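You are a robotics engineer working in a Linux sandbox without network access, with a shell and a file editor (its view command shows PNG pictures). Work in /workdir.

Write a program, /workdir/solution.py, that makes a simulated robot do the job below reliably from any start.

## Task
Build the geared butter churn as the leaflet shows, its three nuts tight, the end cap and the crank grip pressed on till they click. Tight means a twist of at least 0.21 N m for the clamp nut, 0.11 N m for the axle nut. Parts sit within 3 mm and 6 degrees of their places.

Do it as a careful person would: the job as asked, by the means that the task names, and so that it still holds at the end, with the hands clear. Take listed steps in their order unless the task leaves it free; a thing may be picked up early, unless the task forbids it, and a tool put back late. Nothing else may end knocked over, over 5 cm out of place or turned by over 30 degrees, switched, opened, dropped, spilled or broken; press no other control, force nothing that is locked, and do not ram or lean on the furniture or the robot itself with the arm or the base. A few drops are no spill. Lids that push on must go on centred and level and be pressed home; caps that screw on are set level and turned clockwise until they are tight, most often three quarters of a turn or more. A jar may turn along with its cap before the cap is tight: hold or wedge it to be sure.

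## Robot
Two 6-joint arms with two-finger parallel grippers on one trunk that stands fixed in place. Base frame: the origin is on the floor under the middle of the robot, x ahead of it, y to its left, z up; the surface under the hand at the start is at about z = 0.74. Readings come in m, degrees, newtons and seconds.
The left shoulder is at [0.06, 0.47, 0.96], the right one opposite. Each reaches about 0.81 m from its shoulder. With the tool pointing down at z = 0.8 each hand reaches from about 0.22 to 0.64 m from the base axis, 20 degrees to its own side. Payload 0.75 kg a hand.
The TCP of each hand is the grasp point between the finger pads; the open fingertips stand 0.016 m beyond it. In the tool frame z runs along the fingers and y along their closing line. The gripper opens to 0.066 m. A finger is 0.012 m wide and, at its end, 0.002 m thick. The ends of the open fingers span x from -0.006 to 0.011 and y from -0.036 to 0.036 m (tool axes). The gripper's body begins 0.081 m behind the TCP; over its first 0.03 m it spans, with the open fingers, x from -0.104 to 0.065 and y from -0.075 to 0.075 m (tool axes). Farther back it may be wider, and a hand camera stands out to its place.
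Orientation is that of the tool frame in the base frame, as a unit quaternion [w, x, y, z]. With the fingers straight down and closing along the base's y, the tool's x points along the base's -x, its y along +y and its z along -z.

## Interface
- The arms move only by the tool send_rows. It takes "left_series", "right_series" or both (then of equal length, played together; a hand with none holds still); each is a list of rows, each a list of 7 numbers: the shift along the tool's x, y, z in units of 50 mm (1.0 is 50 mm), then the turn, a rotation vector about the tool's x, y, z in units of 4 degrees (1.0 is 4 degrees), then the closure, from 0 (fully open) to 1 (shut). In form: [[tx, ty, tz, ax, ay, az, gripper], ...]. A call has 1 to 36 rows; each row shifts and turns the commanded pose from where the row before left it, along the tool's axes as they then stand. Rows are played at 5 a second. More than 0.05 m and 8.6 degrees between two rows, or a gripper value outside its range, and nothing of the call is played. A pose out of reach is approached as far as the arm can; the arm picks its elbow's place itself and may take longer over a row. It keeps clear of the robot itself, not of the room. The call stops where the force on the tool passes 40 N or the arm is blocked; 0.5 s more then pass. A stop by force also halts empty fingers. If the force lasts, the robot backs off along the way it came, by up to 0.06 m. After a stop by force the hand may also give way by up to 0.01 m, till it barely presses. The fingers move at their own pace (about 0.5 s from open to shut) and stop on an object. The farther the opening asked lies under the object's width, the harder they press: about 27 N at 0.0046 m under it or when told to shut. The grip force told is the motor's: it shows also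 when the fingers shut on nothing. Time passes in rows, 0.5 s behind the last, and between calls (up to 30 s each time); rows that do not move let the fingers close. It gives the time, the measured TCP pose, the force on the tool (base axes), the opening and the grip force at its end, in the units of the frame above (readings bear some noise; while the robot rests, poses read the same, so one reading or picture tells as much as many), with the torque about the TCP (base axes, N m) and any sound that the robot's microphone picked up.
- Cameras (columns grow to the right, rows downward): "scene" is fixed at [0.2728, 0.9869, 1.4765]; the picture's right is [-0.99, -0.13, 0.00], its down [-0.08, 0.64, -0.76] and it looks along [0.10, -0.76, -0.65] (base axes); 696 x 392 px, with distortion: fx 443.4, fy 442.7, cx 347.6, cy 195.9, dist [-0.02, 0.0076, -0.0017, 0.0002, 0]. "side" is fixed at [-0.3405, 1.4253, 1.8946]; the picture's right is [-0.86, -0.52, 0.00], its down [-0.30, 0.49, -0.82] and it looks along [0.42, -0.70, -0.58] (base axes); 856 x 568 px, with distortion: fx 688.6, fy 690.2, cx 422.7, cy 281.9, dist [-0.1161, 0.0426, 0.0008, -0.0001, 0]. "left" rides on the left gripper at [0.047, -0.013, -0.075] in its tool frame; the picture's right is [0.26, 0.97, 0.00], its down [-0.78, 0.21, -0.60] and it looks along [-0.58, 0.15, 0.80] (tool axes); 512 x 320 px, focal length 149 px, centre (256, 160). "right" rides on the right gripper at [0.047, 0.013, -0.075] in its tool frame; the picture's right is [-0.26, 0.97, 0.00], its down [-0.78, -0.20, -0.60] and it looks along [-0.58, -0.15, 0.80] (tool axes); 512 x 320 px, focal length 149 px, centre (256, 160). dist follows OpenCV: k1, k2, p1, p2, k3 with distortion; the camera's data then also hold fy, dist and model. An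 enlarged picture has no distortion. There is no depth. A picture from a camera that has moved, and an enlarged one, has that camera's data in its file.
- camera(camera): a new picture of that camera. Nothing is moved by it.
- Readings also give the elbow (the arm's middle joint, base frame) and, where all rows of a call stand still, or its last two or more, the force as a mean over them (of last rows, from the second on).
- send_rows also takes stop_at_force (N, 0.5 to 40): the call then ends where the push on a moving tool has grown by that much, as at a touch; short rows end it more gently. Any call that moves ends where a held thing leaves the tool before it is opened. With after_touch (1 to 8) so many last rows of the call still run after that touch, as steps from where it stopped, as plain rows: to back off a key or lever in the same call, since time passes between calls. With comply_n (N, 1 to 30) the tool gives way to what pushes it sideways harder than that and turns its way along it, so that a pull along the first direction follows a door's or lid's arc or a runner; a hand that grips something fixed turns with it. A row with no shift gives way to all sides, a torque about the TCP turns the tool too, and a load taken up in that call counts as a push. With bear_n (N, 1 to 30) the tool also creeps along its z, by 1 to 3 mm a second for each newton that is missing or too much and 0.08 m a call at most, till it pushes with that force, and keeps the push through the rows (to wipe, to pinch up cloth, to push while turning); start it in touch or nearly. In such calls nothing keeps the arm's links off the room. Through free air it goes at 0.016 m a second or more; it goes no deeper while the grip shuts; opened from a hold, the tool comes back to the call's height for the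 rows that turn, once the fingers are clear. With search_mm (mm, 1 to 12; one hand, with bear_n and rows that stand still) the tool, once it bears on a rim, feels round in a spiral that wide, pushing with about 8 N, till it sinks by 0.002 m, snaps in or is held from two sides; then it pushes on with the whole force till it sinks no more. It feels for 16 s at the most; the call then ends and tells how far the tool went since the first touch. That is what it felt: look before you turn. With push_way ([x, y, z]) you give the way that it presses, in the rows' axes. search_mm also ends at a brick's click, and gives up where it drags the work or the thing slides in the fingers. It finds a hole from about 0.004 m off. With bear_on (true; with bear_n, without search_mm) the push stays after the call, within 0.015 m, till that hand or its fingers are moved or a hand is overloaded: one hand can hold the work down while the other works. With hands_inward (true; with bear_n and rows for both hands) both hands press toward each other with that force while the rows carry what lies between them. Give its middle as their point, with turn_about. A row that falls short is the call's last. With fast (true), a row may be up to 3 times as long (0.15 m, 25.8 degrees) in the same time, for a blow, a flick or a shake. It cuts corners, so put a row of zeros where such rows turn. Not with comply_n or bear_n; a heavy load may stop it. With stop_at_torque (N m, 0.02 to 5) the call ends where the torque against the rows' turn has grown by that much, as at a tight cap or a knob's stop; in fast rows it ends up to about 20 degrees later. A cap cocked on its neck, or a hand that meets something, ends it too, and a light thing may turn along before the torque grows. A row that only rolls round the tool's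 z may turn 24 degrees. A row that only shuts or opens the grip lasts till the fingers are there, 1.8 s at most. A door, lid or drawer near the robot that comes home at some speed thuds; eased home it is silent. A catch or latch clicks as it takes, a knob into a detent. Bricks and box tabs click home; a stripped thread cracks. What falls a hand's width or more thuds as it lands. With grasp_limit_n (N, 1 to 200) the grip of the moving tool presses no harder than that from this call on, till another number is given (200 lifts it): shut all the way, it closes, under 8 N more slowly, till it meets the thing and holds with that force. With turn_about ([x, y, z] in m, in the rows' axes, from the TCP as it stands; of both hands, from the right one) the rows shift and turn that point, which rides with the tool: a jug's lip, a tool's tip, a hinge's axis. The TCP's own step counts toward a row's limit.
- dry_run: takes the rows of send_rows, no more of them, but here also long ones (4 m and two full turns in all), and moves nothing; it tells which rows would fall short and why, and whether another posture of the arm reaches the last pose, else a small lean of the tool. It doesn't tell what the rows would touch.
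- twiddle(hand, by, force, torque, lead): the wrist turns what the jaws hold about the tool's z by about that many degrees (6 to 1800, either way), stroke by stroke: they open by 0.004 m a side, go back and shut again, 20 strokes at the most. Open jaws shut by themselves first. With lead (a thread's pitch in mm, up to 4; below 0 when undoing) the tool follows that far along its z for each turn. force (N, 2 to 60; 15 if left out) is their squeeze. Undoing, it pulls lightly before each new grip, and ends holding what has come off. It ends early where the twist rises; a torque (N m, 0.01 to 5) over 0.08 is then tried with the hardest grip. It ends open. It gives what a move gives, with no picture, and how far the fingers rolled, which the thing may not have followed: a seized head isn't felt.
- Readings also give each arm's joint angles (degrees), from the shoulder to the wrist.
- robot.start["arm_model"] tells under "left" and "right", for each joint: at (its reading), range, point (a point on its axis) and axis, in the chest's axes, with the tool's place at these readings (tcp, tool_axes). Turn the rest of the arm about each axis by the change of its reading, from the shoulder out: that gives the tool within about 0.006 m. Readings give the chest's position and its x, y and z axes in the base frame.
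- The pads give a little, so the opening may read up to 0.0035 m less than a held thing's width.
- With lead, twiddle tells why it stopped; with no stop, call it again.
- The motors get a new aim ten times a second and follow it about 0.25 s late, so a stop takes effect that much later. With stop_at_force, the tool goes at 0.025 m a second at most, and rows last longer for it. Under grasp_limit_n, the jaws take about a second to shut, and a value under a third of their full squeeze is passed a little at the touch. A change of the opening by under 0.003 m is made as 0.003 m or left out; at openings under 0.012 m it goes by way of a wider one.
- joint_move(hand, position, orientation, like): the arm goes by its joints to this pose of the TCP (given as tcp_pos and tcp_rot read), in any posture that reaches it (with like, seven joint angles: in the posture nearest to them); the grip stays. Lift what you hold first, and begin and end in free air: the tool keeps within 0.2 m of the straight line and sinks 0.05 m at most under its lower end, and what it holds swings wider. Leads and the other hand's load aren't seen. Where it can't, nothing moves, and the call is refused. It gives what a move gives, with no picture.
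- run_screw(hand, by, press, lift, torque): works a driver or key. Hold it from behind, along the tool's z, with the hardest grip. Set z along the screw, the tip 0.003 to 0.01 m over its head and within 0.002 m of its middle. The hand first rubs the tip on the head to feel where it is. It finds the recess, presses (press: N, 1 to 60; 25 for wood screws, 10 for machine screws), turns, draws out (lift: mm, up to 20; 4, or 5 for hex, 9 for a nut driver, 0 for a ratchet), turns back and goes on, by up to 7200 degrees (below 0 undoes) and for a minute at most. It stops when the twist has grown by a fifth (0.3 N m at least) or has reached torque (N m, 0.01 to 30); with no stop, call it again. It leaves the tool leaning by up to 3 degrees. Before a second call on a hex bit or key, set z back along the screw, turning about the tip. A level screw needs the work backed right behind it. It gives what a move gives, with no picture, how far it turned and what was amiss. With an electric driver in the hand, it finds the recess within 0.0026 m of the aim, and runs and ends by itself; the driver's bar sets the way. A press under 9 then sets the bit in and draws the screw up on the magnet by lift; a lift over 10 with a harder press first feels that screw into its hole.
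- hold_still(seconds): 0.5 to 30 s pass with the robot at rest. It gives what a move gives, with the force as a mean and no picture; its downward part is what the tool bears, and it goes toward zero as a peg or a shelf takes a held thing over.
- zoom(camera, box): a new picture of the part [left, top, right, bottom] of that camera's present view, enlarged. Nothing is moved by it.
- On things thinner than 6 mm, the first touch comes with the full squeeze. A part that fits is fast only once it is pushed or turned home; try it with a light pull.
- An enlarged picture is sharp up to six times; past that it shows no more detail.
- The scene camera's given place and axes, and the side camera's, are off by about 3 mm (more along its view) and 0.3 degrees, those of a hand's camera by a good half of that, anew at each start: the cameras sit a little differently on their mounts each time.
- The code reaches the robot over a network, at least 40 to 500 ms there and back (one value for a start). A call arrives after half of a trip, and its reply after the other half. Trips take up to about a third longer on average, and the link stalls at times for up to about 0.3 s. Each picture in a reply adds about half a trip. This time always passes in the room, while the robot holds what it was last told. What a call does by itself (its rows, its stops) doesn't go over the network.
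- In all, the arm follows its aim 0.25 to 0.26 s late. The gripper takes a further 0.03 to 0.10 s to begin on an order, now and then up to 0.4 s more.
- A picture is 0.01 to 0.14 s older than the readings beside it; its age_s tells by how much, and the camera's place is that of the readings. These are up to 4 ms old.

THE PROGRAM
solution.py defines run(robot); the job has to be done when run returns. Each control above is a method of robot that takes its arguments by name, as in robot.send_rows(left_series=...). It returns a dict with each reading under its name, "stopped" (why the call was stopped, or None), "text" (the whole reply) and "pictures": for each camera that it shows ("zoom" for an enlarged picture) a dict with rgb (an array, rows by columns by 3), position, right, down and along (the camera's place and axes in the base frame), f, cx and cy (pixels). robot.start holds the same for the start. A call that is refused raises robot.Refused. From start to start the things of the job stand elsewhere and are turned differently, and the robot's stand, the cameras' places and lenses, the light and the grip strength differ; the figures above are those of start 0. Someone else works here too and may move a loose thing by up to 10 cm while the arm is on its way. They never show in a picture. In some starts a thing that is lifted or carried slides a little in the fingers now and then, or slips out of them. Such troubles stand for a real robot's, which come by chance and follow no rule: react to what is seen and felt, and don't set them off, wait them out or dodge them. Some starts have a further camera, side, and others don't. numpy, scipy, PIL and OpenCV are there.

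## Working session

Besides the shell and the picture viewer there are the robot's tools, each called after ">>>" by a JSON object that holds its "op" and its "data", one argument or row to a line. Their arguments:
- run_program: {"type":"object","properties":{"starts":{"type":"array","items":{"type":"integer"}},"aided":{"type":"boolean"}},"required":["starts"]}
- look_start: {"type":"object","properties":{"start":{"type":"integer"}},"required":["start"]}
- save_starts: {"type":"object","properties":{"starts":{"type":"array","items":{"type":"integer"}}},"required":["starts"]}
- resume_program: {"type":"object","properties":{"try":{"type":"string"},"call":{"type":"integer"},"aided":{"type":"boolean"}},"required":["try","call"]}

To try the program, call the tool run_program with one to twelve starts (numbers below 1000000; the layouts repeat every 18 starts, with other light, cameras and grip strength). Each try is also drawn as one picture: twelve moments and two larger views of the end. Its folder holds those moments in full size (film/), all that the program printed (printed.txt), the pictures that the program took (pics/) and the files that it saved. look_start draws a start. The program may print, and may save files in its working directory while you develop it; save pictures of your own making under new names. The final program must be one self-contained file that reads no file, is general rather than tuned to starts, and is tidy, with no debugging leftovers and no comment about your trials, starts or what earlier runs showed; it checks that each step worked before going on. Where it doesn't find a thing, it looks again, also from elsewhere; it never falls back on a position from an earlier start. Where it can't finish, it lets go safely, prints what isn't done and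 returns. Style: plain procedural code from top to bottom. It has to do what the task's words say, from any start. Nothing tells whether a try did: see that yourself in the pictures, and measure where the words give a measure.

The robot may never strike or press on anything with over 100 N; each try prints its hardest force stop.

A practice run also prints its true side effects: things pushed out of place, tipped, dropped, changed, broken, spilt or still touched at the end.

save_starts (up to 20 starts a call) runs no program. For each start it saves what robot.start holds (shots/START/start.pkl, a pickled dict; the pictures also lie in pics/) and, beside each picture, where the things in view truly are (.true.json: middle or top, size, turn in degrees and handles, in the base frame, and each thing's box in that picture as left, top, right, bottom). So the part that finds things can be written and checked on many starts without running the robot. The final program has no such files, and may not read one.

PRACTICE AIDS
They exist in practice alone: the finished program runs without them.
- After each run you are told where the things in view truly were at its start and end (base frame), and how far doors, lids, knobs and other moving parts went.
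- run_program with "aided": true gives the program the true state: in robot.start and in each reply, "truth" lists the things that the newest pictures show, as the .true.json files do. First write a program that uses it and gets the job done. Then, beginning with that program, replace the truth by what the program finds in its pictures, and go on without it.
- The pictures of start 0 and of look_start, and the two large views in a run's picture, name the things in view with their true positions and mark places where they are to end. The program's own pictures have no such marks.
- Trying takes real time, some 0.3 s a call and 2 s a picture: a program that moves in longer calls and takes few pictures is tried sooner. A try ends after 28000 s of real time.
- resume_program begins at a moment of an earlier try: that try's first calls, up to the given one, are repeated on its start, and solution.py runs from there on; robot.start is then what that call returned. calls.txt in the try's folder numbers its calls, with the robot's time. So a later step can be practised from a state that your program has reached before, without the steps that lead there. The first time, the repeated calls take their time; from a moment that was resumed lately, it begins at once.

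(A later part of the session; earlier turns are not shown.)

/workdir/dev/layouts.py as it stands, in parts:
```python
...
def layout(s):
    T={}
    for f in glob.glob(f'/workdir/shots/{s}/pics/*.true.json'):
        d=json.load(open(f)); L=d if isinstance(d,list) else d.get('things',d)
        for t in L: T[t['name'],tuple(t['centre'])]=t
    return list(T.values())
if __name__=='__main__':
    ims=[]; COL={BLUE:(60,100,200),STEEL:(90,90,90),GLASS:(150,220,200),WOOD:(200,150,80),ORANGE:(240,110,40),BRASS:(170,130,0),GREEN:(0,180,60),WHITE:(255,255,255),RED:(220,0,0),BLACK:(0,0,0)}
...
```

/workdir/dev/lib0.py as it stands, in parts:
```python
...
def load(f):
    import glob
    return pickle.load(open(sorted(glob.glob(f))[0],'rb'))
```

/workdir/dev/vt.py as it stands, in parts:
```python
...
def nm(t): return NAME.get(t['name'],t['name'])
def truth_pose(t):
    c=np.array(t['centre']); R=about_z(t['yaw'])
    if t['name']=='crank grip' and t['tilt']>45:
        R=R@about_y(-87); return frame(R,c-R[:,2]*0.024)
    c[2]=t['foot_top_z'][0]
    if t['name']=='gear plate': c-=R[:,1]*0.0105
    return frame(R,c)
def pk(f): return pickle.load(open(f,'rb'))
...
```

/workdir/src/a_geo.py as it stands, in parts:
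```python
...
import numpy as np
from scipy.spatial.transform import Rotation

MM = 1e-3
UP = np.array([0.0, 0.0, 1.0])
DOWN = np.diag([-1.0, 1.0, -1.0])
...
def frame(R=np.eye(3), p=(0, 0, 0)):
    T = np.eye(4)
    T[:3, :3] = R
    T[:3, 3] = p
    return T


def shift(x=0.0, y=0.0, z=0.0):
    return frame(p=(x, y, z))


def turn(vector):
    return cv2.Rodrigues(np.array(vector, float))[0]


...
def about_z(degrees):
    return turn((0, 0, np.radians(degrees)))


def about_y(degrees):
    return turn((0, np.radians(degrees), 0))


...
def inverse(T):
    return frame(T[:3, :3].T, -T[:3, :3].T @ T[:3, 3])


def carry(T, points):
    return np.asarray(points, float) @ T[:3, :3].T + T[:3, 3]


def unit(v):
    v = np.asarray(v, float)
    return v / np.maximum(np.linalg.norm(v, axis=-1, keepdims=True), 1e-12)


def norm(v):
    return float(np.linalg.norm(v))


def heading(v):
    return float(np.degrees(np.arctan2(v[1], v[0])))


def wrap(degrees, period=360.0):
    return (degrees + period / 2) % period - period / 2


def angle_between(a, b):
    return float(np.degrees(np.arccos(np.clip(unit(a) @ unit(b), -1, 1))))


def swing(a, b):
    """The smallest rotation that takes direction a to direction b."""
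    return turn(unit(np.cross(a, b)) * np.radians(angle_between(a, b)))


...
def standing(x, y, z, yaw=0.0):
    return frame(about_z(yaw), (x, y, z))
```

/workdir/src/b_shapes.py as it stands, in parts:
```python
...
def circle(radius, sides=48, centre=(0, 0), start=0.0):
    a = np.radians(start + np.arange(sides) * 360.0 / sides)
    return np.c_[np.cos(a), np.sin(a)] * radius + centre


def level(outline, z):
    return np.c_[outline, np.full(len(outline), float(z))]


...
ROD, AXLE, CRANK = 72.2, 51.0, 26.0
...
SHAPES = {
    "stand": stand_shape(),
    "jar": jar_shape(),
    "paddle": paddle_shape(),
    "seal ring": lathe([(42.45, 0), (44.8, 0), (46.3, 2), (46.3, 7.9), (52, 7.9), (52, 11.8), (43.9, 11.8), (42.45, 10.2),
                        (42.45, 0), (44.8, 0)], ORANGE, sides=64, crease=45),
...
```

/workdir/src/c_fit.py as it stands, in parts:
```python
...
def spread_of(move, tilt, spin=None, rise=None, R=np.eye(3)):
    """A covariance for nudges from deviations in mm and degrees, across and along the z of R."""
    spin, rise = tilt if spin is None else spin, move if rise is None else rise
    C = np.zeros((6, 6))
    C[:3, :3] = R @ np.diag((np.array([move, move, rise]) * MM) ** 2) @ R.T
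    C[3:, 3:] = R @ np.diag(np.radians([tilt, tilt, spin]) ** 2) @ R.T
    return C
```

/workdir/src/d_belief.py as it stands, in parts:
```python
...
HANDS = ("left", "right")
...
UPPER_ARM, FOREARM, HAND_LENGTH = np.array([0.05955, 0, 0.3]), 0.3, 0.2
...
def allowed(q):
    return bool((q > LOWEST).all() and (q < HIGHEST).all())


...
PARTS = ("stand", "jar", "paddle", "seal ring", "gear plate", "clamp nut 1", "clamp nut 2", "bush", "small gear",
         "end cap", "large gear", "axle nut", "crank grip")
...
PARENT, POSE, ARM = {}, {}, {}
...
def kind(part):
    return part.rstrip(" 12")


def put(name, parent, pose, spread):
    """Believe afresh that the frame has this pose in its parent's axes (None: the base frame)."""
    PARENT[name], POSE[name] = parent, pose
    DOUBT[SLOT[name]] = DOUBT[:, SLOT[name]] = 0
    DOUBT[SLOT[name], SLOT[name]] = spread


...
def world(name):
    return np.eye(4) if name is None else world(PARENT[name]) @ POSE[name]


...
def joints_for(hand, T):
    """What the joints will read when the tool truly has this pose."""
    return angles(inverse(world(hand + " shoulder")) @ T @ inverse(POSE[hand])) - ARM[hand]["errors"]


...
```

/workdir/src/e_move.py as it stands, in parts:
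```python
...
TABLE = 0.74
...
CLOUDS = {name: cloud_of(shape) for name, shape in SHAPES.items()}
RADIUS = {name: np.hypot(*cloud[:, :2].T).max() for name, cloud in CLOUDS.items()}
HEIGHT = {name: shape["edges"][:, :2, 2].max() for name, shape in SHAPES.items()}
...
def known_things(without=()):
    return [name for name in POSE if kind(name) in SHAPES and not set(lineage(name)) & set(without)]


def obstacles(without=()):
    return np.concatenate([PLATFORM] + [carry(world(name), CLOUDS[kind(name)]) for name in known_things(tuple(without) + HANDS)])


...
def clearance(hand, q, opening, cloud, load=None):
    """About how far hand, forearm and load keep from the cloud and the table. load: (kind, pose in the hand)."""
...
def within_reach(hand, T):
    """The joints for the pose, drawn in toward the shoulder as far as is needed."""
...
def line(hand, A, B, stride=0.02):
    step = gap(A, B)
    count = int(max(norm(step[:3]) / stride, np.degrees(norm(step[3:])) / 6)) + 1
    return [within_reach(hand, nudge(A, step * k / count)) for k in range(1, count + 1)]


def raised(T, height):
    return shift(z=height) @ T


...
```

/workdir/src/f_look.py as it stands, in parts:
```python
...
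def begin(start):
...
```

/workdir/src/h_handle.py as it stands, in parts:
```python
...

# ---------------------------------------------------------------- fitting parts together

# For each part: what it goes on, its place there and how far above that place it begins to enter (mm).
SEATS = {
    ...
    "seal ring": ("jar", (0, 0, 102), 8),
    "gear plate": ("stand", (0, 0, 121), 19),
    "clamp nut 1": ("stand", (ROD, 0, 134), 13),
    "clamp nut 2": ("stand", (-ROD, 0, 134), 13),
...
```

View /tmp/a.png

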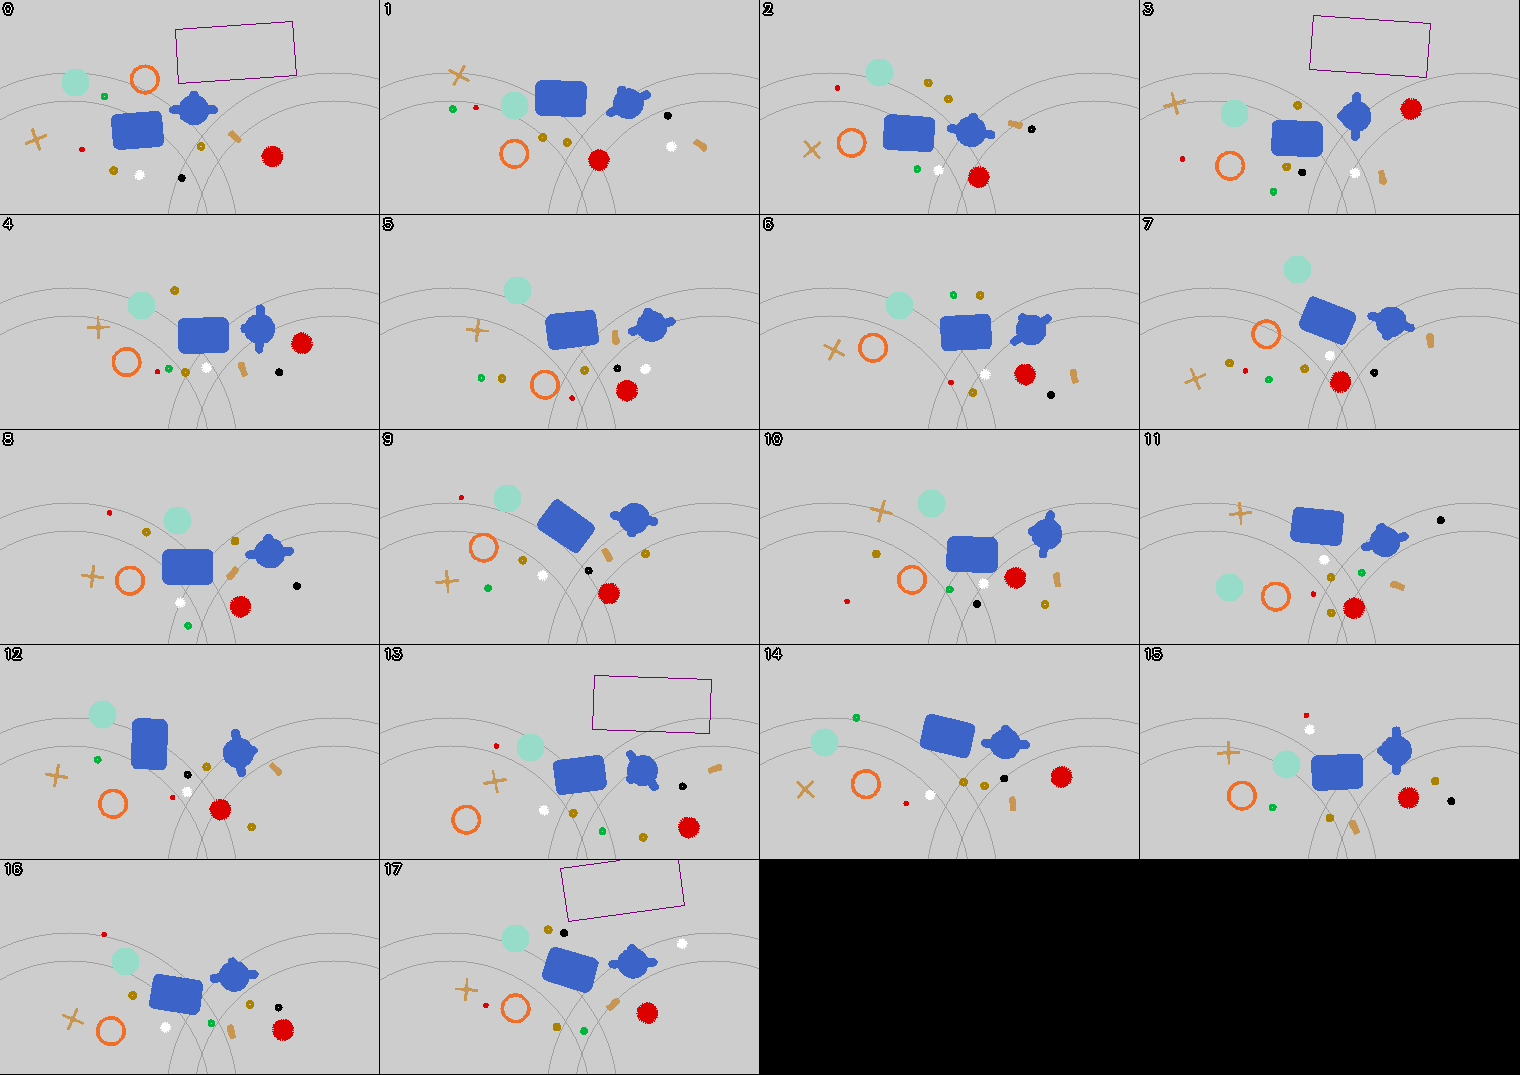

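```bash
cd /workdir; python3 - <<'EOF'
s=open('src/a_geo.py').read()
s=s.replace("from scipy.spatial.transform import Rotation","from scipy.spatial import cKDTree\nfrom scipy.spatial.transform import Rotation")
open('src/a_geo.py','w').write(s)
s=open('src/h_handle.py').read()
s=s[:s.index("\n\n# ---------------------------------------------------------------- fitting parts together")]
open('src/h_handle.py','w').write(s)
EOF
cat > src/g_plan.py <<'EOF'


# ---------------------------------------------------------------- choosing holds

# For each kind: how high the fingertips go on it and how wide it is there (mm), and the turns of the hand that suit it.
ANY_TURN = range(0, 360, 15)
HOLDS = {
    "jar": (88, 3.3, ANY_TURN),
    "paddle": (112, 8, ANY_TURN),
    "seal ring": (5, 9.6, ANY_TURN),
    "gear plate": (15, 22, (0, 15, 30, 150, 165, 180, 195, 210, 330, 345)),
    "clamp nut": (4.5, 27.4, ANY_TURN),
    "bush": (7.5, 23.8, ANY_TURN),
    "small gear": (10, 18, ANY_TURN),
    "end cap": (3.5, 15.7, ANY_TURN),
    "large gear": (14, 22, (45, 60, 75, 90, 105, 120, 135, 225, 240, 255, 270, 285, 300, 315)),
    "axle nut": (4.5, 24.6, ANY_TURN),
    "crank grip": (30, 23, ANY_TURN),
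}
WALLS = {"jar": 48.35, "seal ring": 47.2}
TILTS = (0, 10, 20, 30, 38, 46, -10, -20, -30)
HOVER = 0.045


def open_for(part):
    return min(HOLDS[kind(part)][1] + 18, 66) * MM


def tool_on(point, yaw, tilt, forward=2.5):
    """The tool's pose with the point between the fingertips, leaning about their closing line."""
    R = about_z(yaw) @ about_y(-tilt) @ DOWN
    lift = 4 * np.cos(np.radians(tilt)) + 5 * abs(np.sin(np.radians(tilt)))
    return frame(R, np.array(point) + UP * lift * MM - R @ (forward * MM, 0, 12 * MM))


def lean_cost(tilt):
    return abs(tilt) / 25 + 0.4 * (tilt < 0)


def upright_holds(name):
    """Each hold on an upright part as (cost, lean, pose of the tool in the part's axes)."""
    tip, _, yaws = HOLDS[name]
    holds = []
    for yaw in yaws:
        spots = [about_z(yaw)[:2, 1] * WALLS[name] * side for side in (1, -1)] if name in WALLS else \
            [(0, AXLE * (name == "gear plate"))]
        askew = abs(wrap(yaw, 180)) / 40 if name == "gear plate" else 0
        holds += [(lean_cost(tilt) + askew, tilt, tool_on(np.r_[spot, tip] * MM, yaw, tilt, 1.0 if "nut" in name and not tilt else 2.5))
                  for spot in spots for tilt in TILTS]
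    return holds


UPRIGHT_HOLDS = {name: upright_holds(name) for name in HOLDS}


def upright(part):
    return world(part)[2, 2] > 0.85


def holds_on(part):
    """The holds on the part as it stands or lies now."""
    name, pose = kind(part), world(part)
    if upright(part):
        return UPRIGHT_HOLDS[name]
    waist = carry(pose, (0, 0, (HOLDS[name][0] + 5) * MM))
    waist[2] = max(waist[2] - 5 * MM, TABLE + 2 * MM)
    yaws = ANY_TURN if pose[2, 2] < -0.85 else heading(pose[:3, 2]) + np.array([0, 180])
    return [(lean_cost(tilt), tilt, inverse(pose) @ tool_on(waist + about_z(yaw)[:, 1] * WALLS.get(name, 0) * MM, yaw, tilt))
            for yaw in yaws for tilt in TILTS + (49, -40)]


def strain(q):
    """How awkward a posture is; infinite if the arm can't take it."""
    return abs(q[5]) / 150 + abs(q[3]) / 90 + max(55 - q[2], 0) / 25 + max(q[4] - 105, 0) / 25 if allowed(q) else np.inf


def tightness(hand, tool, opening, cloud):
    """How close the hand comes to things on its way down to the pose; infinite if too close."""
    room = min(clearance(hand, within_reach(hand, raised(tool, h)), opening, cloud) for h in (0, 0.025, 0.06))
    return max(0.018 - room, 0) / 0.007 if room > 0.005 else np.inf


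def cheapest(options, further, limit=np.inf):
    """The option, a tuple that begins with its cost, that is cheapest once the dearer test is added."""
    best = None
    for option in sorted(options, key=lambda o: o[0]):
        if option[0] >= limit:
            break
        cost = option[0] + further(option)
        if cost < limit:
            best, limit = (cost,) + option[1:], cost
    return best


def stretch(hand, points):
    """How far out from the shoulder the points lie, seen from above."""
    return np.linalg.norm(np.asarray(points)[..., :2] - ARM[hand]["shoulder"][:2, 3], axis=-1)


# ---------------------------------------------------------------- planning the assembly

# For each part: what it goes on and its place there, then the heights above that place (mm) at which it
# first passes something, at which it begins to fit closely, and at which it rests before it is screwed or pressed.
SEATS = {
    "jar": ("stand", (0, 0, 14), 12, 12, 0),
    "paddle": ("jar", (0, 0, 6), 105, 40, 0),
    "seal ring": ("jar", (0, 0, 102), 55, 8, 0),
    "gear plate": ("stand", (0, 0, 121), 50, 19, 0),
    "clamp nut 1": ("stand", (ROD, 0, 134), 13, 13, 8),
    "clamp nut 2": ("stand", (-ROD, 0, 134), 13, 13, 8),
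    "bush": ("gear plate", (0, 0, 6.6), 43, 43, 0),
    "small gear": ("paddle", (0, 0, 124), 27, 27, 0),
    "end cap": ("paddle", (0, 0, 144), 7, 7, 0),
    "large gear": ("gear plate", (0, AXLE, 23), 40, 40, 0),
    "axle nut": ("gear plate", (0, AXLE, 51.3), 11.7, 11.7, 7),
    "crank grip": ("large gear", (0, CRANK, 8), 18, 18, 0),
}
SEAT_TURNS = {"gear plate": (0, 180), "small gear": (0, 90, 180, 270)}


def seat_of(part, yaw):
    return standing(*np.array(SEATS[part][1]) * MM, yaw)


def later_trouble(part, pose):
    """How hard this pose of a part makes it to fit the ones that follow."""
    if part == "gear plate":
        return max(stretch("left", carry(pose, (0, AXLE * MM, 0))) - 0.48, 0) / 0.02
    if part == "large gear":
        pin = carry(pose, (0, CRANK * MM, 0))
        near = norm((pin - world("paddle")[:3, 3])[:2])
        return max(stretch("left", pin) - 0.5, 0) / 0.02 + max(0.07 - near, 0) / 0.01
    return 0


def plan_mount(part, most_tilt=90):
    """The cheapest (cost, hold, yaw on the seat) for the left hand to take the part and fit it, or None."""
    if not upright(part):
        return None
    parent, here, cloud = world(SEATS[part][0]), world(part), obstacles([part])
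    home = (parent @ seat_of(part, 0))[:3, 3]
    above = cloud[(cloud[:, 2] > home[2] + (HOLDS[kind(part)][0] + 3) * MM) & (np.hypot(*(cloud - home)[:, :2].T) > 0.01)]
    seats = [(yaw, parent @ seat_of(part, yaw)) for yaw in SEAT_TURNS.get(part, range(0, 360, 20))]

    def fitting(hold):
        options = [(strain(joints_for("left", raised(seat @ hold, SEATS[part][2] * MM))) + later_trouble(part, seat), yaw, seat @ hold)
                   for yaw, seat in seats]
        return cheapest(options, lambda o: tightness("left", o[2], (HOLDS[kind(part)][1] + 10) * MM, above)) or (np.inf,)

    options = [(cost + strain(joints_for("left", here @ hold)), hold) for cost, tilt, hold in holds_on(part)
               if abs(tilt) <= most_tilt * ("nut" not in part)]
    best = cheapest(options, lambda o: tightness("left", here @ o[1], open_for(part), cloud) + fitting(o[1])[0])
    return best and best + (fitting(best[1])[1],)


# ---------------------------------------------------------------- planning moves on the table

SPOTS = np.array([(x, y, TABLE) for x in np.arange(0.26, 0.63, 0.02) for y in np.arange(-0.3, 0.63, 0.02)])
NOWHERE = np.zeros((0, 3))
BASE = np.array([0.09, 0.062])
TRAIL = 0.16


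def crowding(part, keep_off):
    """For each spot on the table, how ill it suits the part because of the things around it."""
    cloud = np.concatenate([obstacles([part]), keep_off])
    room = cKDTree(cloud[:, :2]).query(SPOTS[:, :2])[0]
    for other in known_things((part,) + HANDS):
        if PARENT[other] is None and other in PARTS:
            room = np.minimum(room, np.linalg.norm((SPOTS - world(other)[:3, 3])[:, :2], axis=1) - 0.55 * RADIUS[kind(other)])
    room -= RADIUS[kind(part)] if upright(part) else max(RADIUS[kind(part)], HEIGHT[kind(part)] / 2)
    tall = cKDTree(cloud[cloud[:, 2] > TABLE + 0.07, :2]).query(SPOTS[:, :2])[0]
    return np.where(room > 0.012, np.maximum(0.045 - room, 0) / 0.025 + np.maximum(0.1 - tall, 0) / 0.025, np.inf)


def rests_for(part, hold):
    """The ways to rest the part from this hold, as (cost, pose over the origin): as it is, or turned toward upright."""
    R = world(part)[:3, :3]
    if upright(part):
        turns = [(0, swing(R[:, 2], UP))]
    elif R[2, 2] < -0.85:
        turns = [(6, np.eye(3))] + [(3, turn(R @ hold[:3, 1] * np.pi / 2 * way)) for way in (1, -1)]
    else:
        turns = [(5, np.eye(3)), (0, swing(R[:, 2], UP))]
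    rests = []
    for cost, change in turns:
        lean = change @ R @ hold[:3, :3]
        if -0.72 < lean[2, 0] < 0.73 and lean[2, 2] < -0.6 or -0.78 < lean[2, 0] < 0 > lean[2, 2]:
            rest = frame(change @ R)
            rest[:3, 3] = -rest[:3, 2] * (1, 1, 0) * HEIGHT[kind(part)] / 2 - UP * carry(rest, CLOUDS[kind(part)])[:, 2].min()
            rests.append((cost, rest))
    return rests


def plan_move(part, keep_off=NOWHERE):
    """The cheapest (cost, hand, hold, place) that brings the part nearer to being fitted by the left hand, or None."""
    here, cloud, crowd = world(part), obstacles([part]), crowding(part, keep_off)
    crowd = crowd + np.linalg.norm(SPOTS - here[:3, 3], axis=1)

    def placing(hand, hold):
        options = []
        for cost, rest in rests_for(part, hold):
            for yaw in range(0, 360, 20):
                turned = frame(about_z(yaw)) @ rest
                tool = turned @ hold
                wrist = np.linalg.norm(SPOTS + carry(tool, (0, 0, -HAND_LENGTH)) - ARM[hand]["shoulder"][:3, 3], axis=1)
                far = stretch("left", SPOTS + carry(tool, (0, 0, 0.012)))
                costs = cost + crowd + np.maximum(far - 0.53, 0) / 0.03 + np.maximum(0.33 - far, 0) / 0.02
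                costs += np.where(wrist < 0.587, np.maximum(wrist - 0.56, 0) / 0.03, np.inf)
                if abs(turned[2, 2]) < 0.5:
                    outward = unit(SPOTS - ARM["left"]["shoulder"][:3, 3])
                    costs += 1.5 * (1 + outward @ turned[:3, 2]) + np.maximum(0.42 - far, 0) / 0.03
                for k in np.argsort(costs)[:12]:
                    place = shift(*SPOTS[k]) @ turned
                    options.append((costs[k] + strain(joints_for(hand, raised(place @ hold, 0.01))), place))
        return cheapest(options, lambda o: tightness(hand, o[1] @ hold, open_for(part), cloud), 12) or (np.inf,)

    picks, holds = [], holds_on(part)
    for hand in HANDS:
        for group in sorted({(tilt, hold[2, 2] > 0 and not upright(part)) for _, tilt, hold in holds}):
            options = [(cost + strain(joints_for(hand, here @ hold)), hand, hold) for cost, tilt, hold in holds
                       if (tilt, hold[2, 2] > 0 and not upright(part)) == group]
            picks.append(cheapest(options, lambda o: tightness(hand, here @ o[2], open_for(part), cloud)))
    best = cheapest([p for p in picks if p], lambda o: placing(o[1], o[2])[0])
    return best and best + (placing(best[1], best[2])[1],)


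def rods_of(pose):
    return carry(pose, [(ROD * MM, 0, 0), (-ROD * MM, 0, 0)])


def trailed(pose, rod, way, distance):
    """The stand's pose after one rod has been pulled so far along a heading; it follows like a trailer."""
    start = rods_of(pose)[rod]
    askew = np.radians(wrap(heading(start - pose[:3, 3]) - way))
    yaw = way + np.degrees(2 * np.arctan(np.tan(askew / 2) * np.exp(-distance / TRAIL)))
    return frame(about_z(yaw + 180 * rod), start + about_z(way)[:, 0] * distance - about_z(yaw)[:, 0] * ROD * MM)


def in_the_way(track, rod):
    """The loose parts that the stand or the hand would meet along these poses of the stand."""
    blockers = []
    for part in PARTS[1:]:
        if part in POSE and PARENT[part] is None:
            pose, radius = world(part), RADIUS[kind(part)] if upright(part) else HEIGHT[kind(part)]
            seen = np.array([carry(inverse(T), pose[:3, 3])[:2] for T in track])
            gaps = np.linalg.norm(np.maximum(np.abs(seen) - BASE, 0), axis=1) - radius
            to_hand = np.linalg.norm(seen - (ROD * MM * (1 - 2 * rod), 0), axis=1) - radius
            if gaps.min() < 0.018 or HEIGHT[kind(part)] > 0.1 and to_hand.min() < 0.06:
                blockers.append(part)
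    return blockers


def plan_drag():
    """The cheapest (cost, rod, heading, distance, track, parts in the way, tool's pose) to get the stand in reach, or None."""
    here, options = world("stand"), []
    for rod in (0, 1):
        for way in range(40, 230, 10):
            if angle_between(rods_of(here)[rod] - here[:3, 3], about_z(way)[:, 0]) < 80:
                track = [trailed(here, rod, way, d) for d in np.arange(0, 0.33, 0.015)]
                for k, end in enumerate(track[1:], 1):
                    far = stretch("left", rods_of(end)).max()
                    edge = carry(end, CLOUDS["stand"])[:, 0].min()
                    if edge > 0.24 and far > 0.48:
                        blockers = in_the_way(track[:k + 1], rod)
                        cost = max(far - 0.525, 0) / 0.012 + len(blockers) + 0.06 * k + max(0.33 - edge, 0) / 0.05
                        options.append((cost, rod, way, 0.015 * k, track[:k + 1], blockers))

    def holding(option):
        _, rod, way, distance, _, blockers = option
        cloud, others, pull = obstacles(blockers), obstacles(blockers + ["stand"]), about_z(way)[:, 0] * distance
        tools = [(tilt, tool_on(rods_of(here)[rod] + 0.072 * UP, way + side, tilt) @ shift(z=0.01))
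                 for side in (90, -90) for tilt in (0, 10, 20, 30, 38)]
        return cheapest([(tilt / 50 + (strain(joints_for("left", T)) + strain(joints_for("left", shift(*pull) @ T))) / 2, T) for tilt, T in tools],
                        lambda o: (tightness("left", o[1], 0.04, cloud) + tightness("left", shift(*pull) @ o[1], 0.04, others)) / 2) or (np.inf,)

    best = cheapest(options, lambda o: holding(o)[0])
    return best and best + (holding(best)[1],)


def footprint(track):
    """Points all over the stand's way, and as high as the churn where it ends."""
    grid = np.array([(x, y, 0) for x in np.linspace(-1, 1, 10) for y in np.linspace(-1, 1, 7)]) * np.r_[BASE + 0.012, 0]
    hand = np.concatenate([rods_of(T) for T in track]) + 0.1 * UP
    return np.concatenate([carry(T, grid) for T in track] + [hand, carry(track[-1], level(circle(0.055, 16), 0.13))])
EOF
cat > dev/t_plan.py <<'EOF'
from layouts import *
import os
def setup(s):
    st=pk(f'/workdir/shots/{s}/start.pkl'); begin(st); k=0
    for t in layout(s):
        n=nm(t)
        if n=='clamp nut': k+=1; n+=' %d'%k
        if n in PARTS:
            T=truth_pose(t)
            if n=='gear plate': T=T@shift(y=0.0015)
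            put(n,None,T,spread_of(1,1))
        elif 'leaflet' in SHAPES: put(n,None,standing(*t['centre'][:2],TABLE,t['yaw']),spread_of(1,1))
def tl(T): return angle_between(T[:3,2],-UP)*(1 if T[2,0]<0.01 else -1)
def mv(part,out,keep=NOWHERE):
    p=plan_move(part,keep)
    if not p: out.append('NOMOVE '+part); return False
    c,hand,hold,place=p; out.append('%s:%s%.0f/%.0f>(%.2f,%.2f)c%.1f'%(part[:7]+part[-1],hand[0],tl(world(part)@hold),tl(place@hold),*place[:2,3],c)); put(part,None,place,spread_of(1,1)); return True
def sim(s):
    setup(s); out=[]; t0=time.time()
    for k in range(3):
        if stretch('left',rods_of(world('stand'))).max()<0.555: break
        p=plan_drag()
        if not p: out.append('NODRAG'); break
        c,rod,way,d,track,bl,tool=p; out.append('DRAG way%d d%.2f t%.0f c%.1f ->(%.2f,%.2f,%.0f) far%.3f'%(way,d,tl(tool),c,*track[-1][:2,3],heading(track[-1][:3,0]),stretch('left',rods_of(track[-1])).max()))
        for b in bl: mv(b,out,footprint(track))
        put('stand',None,track[-1],spread_of(1,1)); out.append('|')
    for part in PARTS[1:]:
        for k in range(4):
            p=plan_mount(part,(38 if part=='jar' else 20) if k<2 else 90)
            if p and (p[0]<4 or k>=2) or not mv(part,out): break
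        if not p: p=plan_mount(part)
        if not p: out.append('FAIL '+part); p=(0,np.eye(4),0)
        elif p[0]>2.5: out.append('[%s t%.0f c%.1f]'%(part,tl(world(part)@p[1]),p[0]))
        put(part,SEATS[part][0],seat_of(part,p[2]),spread_of(1,1))
    print(s,'%.0fs'%(time.time()-t0),' '.join(out),flush=True)
if __name__=='__main__':
    for s in (map(int,sys.argv[1:]) if sys.argv[1:] else range(18)): sim(s)
EOF
cd dev; export OMP_NUM_THREADS=1; (python3 t_plan.py 0 1 2 3 4 5 6 7 8 > /tmp/p1.txt 2>&1 & python3 t_plan.py 9 10 11 12 13 14 15 16 17 > /tmp/p2.txt 2>&1; wait); cat /tmp/p1.txt /tmp/p2.txt
```

```text
0 4s gear ple:l30/30>(0.54,0.54)c4.0 large gr:r0/0>(0.28,-0.02)c0.6 crank gp:r0/0>(0.29,-0.04)c5.6 crank gp:l0/0>(0.29,-0.04)c5.2 crank gp:l0/0>(0.29,-0.04)c5.2 crank gp:l0/0>(0.29,-0.04)c5.2 FAIL crank grip
1 4s DRAG way110 d0.24 t20 c4.5 ->(0.51,0.30,-75) far0.522 jarr:l0/0>(0.44,0.52)c0.3 end capp:l0/0>(0.56,0.62)c0.3 | gear ple:r30/30>(0.30,0.12)c4.2 small gr:r0/0>(0.28,0.02)c0.4 axle nut:r0/0>(0.30,0.00)c0.4 crank gp:r46/-41>(0.28,0.00)c5.3
2 4s gear ple:l30/30>(0.46,0.42)c4.4 clamp n1:l20/20>(0.56,0.34)c1.9 clamp n2:l30/30>(0.58,0.38)c2.3 axle nut:r0/0>(0.30,0.00)c0.4 crank gp:r46/-41>(0.30,0.00)c4.7
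3 10s [gear plate t20 c3.5] clamp n1:l-20/-20>(0.28,0.06)c3.8 clamp n2:l-20/-20>(0.50,0.32)c3.2 large gr:r0/0>(0.30,0.00)c0.4 axle nut:l-30/-30>(0.42,0.36)c4.1 crank gp:r0/0>(0.34,-0.02)c6.3 crank gp:l0/0>(0.29,-0.04)c5.2 crank gp:l0/0>(0.29,-0.04)c5.2 crank gp:l0/0>(0.29,-0.04)c5.2 FAIL crank grip
4 8s DRAG way100 d0.21 t20 c4.0 ->(0.46,0.20,-82) far0.534 seal rig:l0/0>(0.38,0.40)c0.2 | gear ple:r20/20>(0.52,-0.02)c5.1 [gear plate t20 c3.2] clamp n1:l38/38>(0.56,0.32)c4.3 [end cap t20 c3.3] large gr:r0/0>(0.30,0.00)c0.4 axle nut:r0/0>(0.30,0.00)c0.3 crank gp:r0/0>(0.28,-0.04)c5.7 crank gp:l0/0>(0.33,-0.02)c5.2 crank gp:l0/0>(0.33,-0.02)c5.1 crank gp:l0/0>(0.33,-0.02)c5.1 FAIL crank grip
5 8s DRAG way120 d0.18 t20 c3.9 ->(0.44,0.19,-68) far0.532 crank gp:r0/0>(0.29,-0.06)c7.0 | gear ple:r20/20>(0.28,0.14)c3.9 [clamp nut 2 t0 c2.8] small gr:r0/0>(0.34,0.02)c0.6 large gr:r10/10>(0.32,0.06)c0.7 axle nut:r0/0>(0.28,0.04)c0.3 crank gp:l0/0>(0.29,-0.04)c5.3 crank gp:l0/0>(0.29,-0.04)c5.2 crank gp:l0/0>(0.29,-0.04)c5.2 crank gp:l0/0>(0.29,-0.04)c5.2 FAIL crank grip
6 4s DRAG way110 d0.22 t20 c3.6 ->(0.44,0.20,-74) far0.524 seal rig:l0/0>(0.56,0.50)c0.3 | gear ple:r10/10>(0.44,0.00)c3.6 clamp n1:r38/38>(0.30,0.10)c3.0 NOMOVE bush FAIL bush large gr:r0/0>(0.28,0.00)c0.3 axle nut:r0/0>(0.30,0.00)c0.4 crank gp:r-40/47>(0.30,0.00)c4.8
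7 4s DRAG way100 d0.28 t20 c3.5 ->(0.53,0.33,94) far0.519 seal rig:l0/0>(0.50,0.54)c0.4 | jarr:l46/46>(0.52,0.12)c4.1 gear ple:r0/0>(0.48,-0.08)c5.1 [gear plate t20 c3.0] axle nut:r0/0>(0.28,0.00)c0.2 crank gp:r0/0>(0.29,-0.04)c5.8 crank gp:l0/0>(0.29,-0.04)c5.2 crank gp:l0/0>(0.29,-0.04)c5.2 crank gp:l0/0>(0.29,-0.04)c5.2 FAIL crank grip
8 6s DRAG way80 d0.14 t20 c2.8 ->(0.45,0.18,-96) far0.522 seal rig:l0/0>(0.54,0.40)c0.4 | gear ple:r38/38>(0.28,0.20)c5.4 clamp n1:l-30/-30>(0.50,0.38)c3.2 clamp n2:r10/10>(0.30,0.00)c0.8 axle nut:r0/0>(0.28,0.00)c0.4 crank gp:l46/-41>(0.28,0.12)c3.4
9 8s DRAG way100 d0.28 t38 c8.0 ->(0.57,0.32,-88) far0.558 jarr:l20/20>(0.58,0.56)c1.7 seal rig:l0/0>(0.32,0.22)c0.3 | DRAG way120 d0.07 t20 c1.7 ->(0.55,0.39,-78) far0.523 | gear ple:r0/0>(0.30,0.06)c2.2 clamp n2:r0/0>(0.30,0.00)c0.3 [end cap t20 c3.7] axle nut:r0/0>(0.32,0.02)c0.4 crank gp:r0/0>(0.34,-0.02)c6.1 crank gp:l0/0>(0.29,-0.04)c5.2 crank gp:l0/0>(0.29,-0.04)c5.2 crank gp:l0/0>(0.29,-0.04)c5.2 FAIL crank grip
10 4s DRAG way110 d0.22 t20 c3.7 ->(0.42,0.18,-75) far0.524 seal rig:l0/0>(0.42,0.40)c0.3 | gear ple:r20/20>(0.50,-0.02)c4.7 [gear plate t10 c3.3] clamp n2:r0/0>(0.28,0.02)c0.4 large gr:r0/0>(0.28,0.04)c0.3 crank gp:r-40/47>(0.30,0.02)c4.9
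11 3s DRAG way100 d0.28 t20 c3.4 ->(0.54,0.37,-83) far0.522 paddlee:l10/10>(0.56,0.56)c0.6 | gear ple:r46/46>(0.28,0.20)c5.8 axle nut:r0/0>(0.30,0.00)c0.5 crank gp:r46/-41>(0.28,0.00)c4.2
12 9s DRAG way190 d0.15 t20 c3.2 ->(0.42,0.17,5) far0.521 end capp:l0/0>(0.28,0.04)c0.2 | gear ple:r0/0>(0.46,-0.14)c7.3 gear ple:l38/38>(0.36,0.36)c5.3 clamp n1:r20/20>(0.34,0.02)c1.6 clamp n2:r0/0>(0.30,0.00)c1.3 crank gp:r0/0>(0.33,-0.02)c6.3 crank gp:l0/0>(0.35,0.00)c5.2 crank gp:l0/0>(0.35,0.00)c5.2 crank gp:l0/0>(0.35,0.00)c5.2 FAIL crank grip
13 6s DRAG way90 d0.20 t20 c4.2 ->(0.45,0.20,-88) far0.520 jarr:l0/0>(0.56,0.42)c0.4 paddlee:l0/0>(0.42,0.48)c0.2 | gear ple:r10/10>(0.46,-0.02)c2.5 clamp n1:r10/10>(0.28,-0.02)c2.4 large gr:r0/0>(0.28,0.00)c0.6 axle nut:r0/0>(0.30,0.00)c0.4 crank gp:r46/-41>(0.28,0.00)c4.6
14 4s DRAG way110 d0.28 t38 c5.7 ->(0.53,0.32,104) far0.538 seal rig:l0/0>(0.36,0.30)c0.2 | gear ple:r20/20>(0.28,0.02)c3.6 clamp n1:r10/10>(0.36,0.04)c0.6 clamp n2:r0/0>(0.30,0.00)c0.2 [bush t10 c2.6] large gr:r0/0>(0.28,0.00)c0.5 axle nut:r0/0>(0.32,0.02)c0.2 crank gp:r46/-41>(0.28,0.00)c4.2
15 6s DRAG way100 d0.18 t20 c3.2 ->(0.44,0.19,97) far0.524 jarr:l0/0>(0.44,0.50)c0.3 | gear ple:r10/10>(0.42,-0.02)c2.5 clamp n2:r0/0>(0.32,0.02)c0.5 [bush t-20 c3.3] end capp:l38/38>(0.56,0.30)c3.2 large gr:r10/10>(0.32,0.06)c1.1 axle nut:r0/0>(0.32,0.02)c0.5 crank gp:l46/-41>(0.42,0.38)c3.9
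16 7s DRAG way110 d0.09 t20 c3.0 ->(0.42,0.17,-87) far0.520 clamp n1:l20/20>(0.50,0.42)c1.1 | gear ple:r10/10>(0.46,-0.04)c7.5 clamp n2:r0/0>(0.28,0.02)c0.3 [small gear t-20 c2.6] large gr:r0/0>(0.30,0.00)c0.5 axle nut:r0/0>(0.28,0.00)c0.3 crank gp:r46/-41>(0.28,0.00)c4.3
17 7s DRAG way120 d0.22 t20 c3.7 ->(0.46,0.24,-72) far0.519 seal rig:l0/0>(0.42,0.56)c0.4 | gear ple:r38/38>(0.28,0.20)c5.2 clamp n1:l38/38>(0.58,0.38)c4.1 small gr:r0/0>(0.32,0.02)c0.8 end capp:l-30/-30>(0.42,0.42)c3.4 large gr:r0/0>(0.30,0.00)c0.3 NOMOVE axle nut FAIL axle nut crank gp:r46/-41>(0.30,0.00)c4.2
```

```bash
cd /workdir/dev; python3 - <<'EOF'
from layouts import *
for s in range(18):
    o=[]
    for t in layout(s):
        c=np.array(t['centre'][:2]); l,r=norm(c-(.06,.47)),norm(c-(.06,-.47))
        if min(l,r)>0.63 and t['name'] not in('leaflet',): o.append('%s(%.2f,%.2f) L%.3f R%.3f'%(nm(t),*c,l,r))
    print(s,'; '.join(o))
EOF
grep -n "range" -r ../shots/0/pics/000_left.json | head -2; python3 - <<'EOF'
import pickle; s=pickle.load(open('/workdir/shots/0/start.pkl','rb')); print([(j['range']) for j in s['arm_model']['left']['joints']] if 'joints' in s['arm_model']['left'] else s['arm_model']['left'])
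EOF
```

```text
0 seal ring(0.64,0.20) L0.635 R0.886; gear plate(0.54,0.03) L0.651 R0.690
1 stand(0.57,0.07) L0.644 R0.744
2 clamp nut(0.57,0.05) L0.660 R0.723; clamp nut(0.62,0.12) L0.664 R0.815
3 
4 stand(0.49,-0.01) L0.642 R0.631; clamp nut(0.65,0.10) L0.699 R0.818
5 jar(0.65,0.23) L0.638 R0.914
6 stand(0.50,-0.01) L0.655 R0.633; bush(0.63,0.03) L0.724 R0.761; clamp nut(0.63,-0.07) L0.785 R0.701
7 stand(0.54,0.05) L0.639 R0.710; jar(0.73,0.16) L0.736 R0.916
8 jar(0.60,0.09) L0.659 R0.772
9 stand(0.58,0.06) L0.662 R0.737; jar(0.68,0.26) L0.651 R0.958
10 jar(0.66,0.11) L0.699 R0.832
11 stand(0.58,0.09) L0.643 R0.759
12 
13 
14 stand(0.59,0.05) L0.680 R0.746
15 small gear(0.62,0.11) L0.662 R0.808; end cap(0.67,0.13) L0.699 R0.852
16 
17 stand(0.53,0.04) L0.636 R0.692; clamp nut(0.67,0.12) L0.705 R0.849; axle nut(0.66,0.06) L0.725 R0.801
{'at': [24.9, 8.85, 0.0, 86.06, 0.06, 86.24, 24.79], 'range': [[-175.0, 175.0], [-104.0, 70.0], [0.0, 0.0], [2.0, 178.0], [-175.0, 175.0], [-105.0, 126.0], [-175.0, 175.0]], 'point': [[0.06, 0.47, -0.048], [0.06, 0.47, 0.0], [0.06, 0.47, 0.0], [0.1552, 0.4258, 0.2873], [0.336, 0.3419, 0.2701], [0.4263, 0.2999, 0.2616], [0.4244, 0.3007, 0.1569]], 'axis': [[0.0, 0.0, -1.0], [0.4211, 0.907, 0.0], [0.0, 0.0, 0.0], [0.4211, 0.907, 0.0], [-0.9037, 0.4195, 0.0856], [0.421, 0.9071, -0.001], [0.0186, -0.0076, 0.9998]], 'slides': [False, False, False, False, False, False, False], 'tcp': [0.4227, 0.3015, 0.0619], 'tool_axes': [[-0.9998, 0.001, 0.0178], [0.0012, 1.0, 0.0075], [-0.0178, 0.0076, -0.9998]]}
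```

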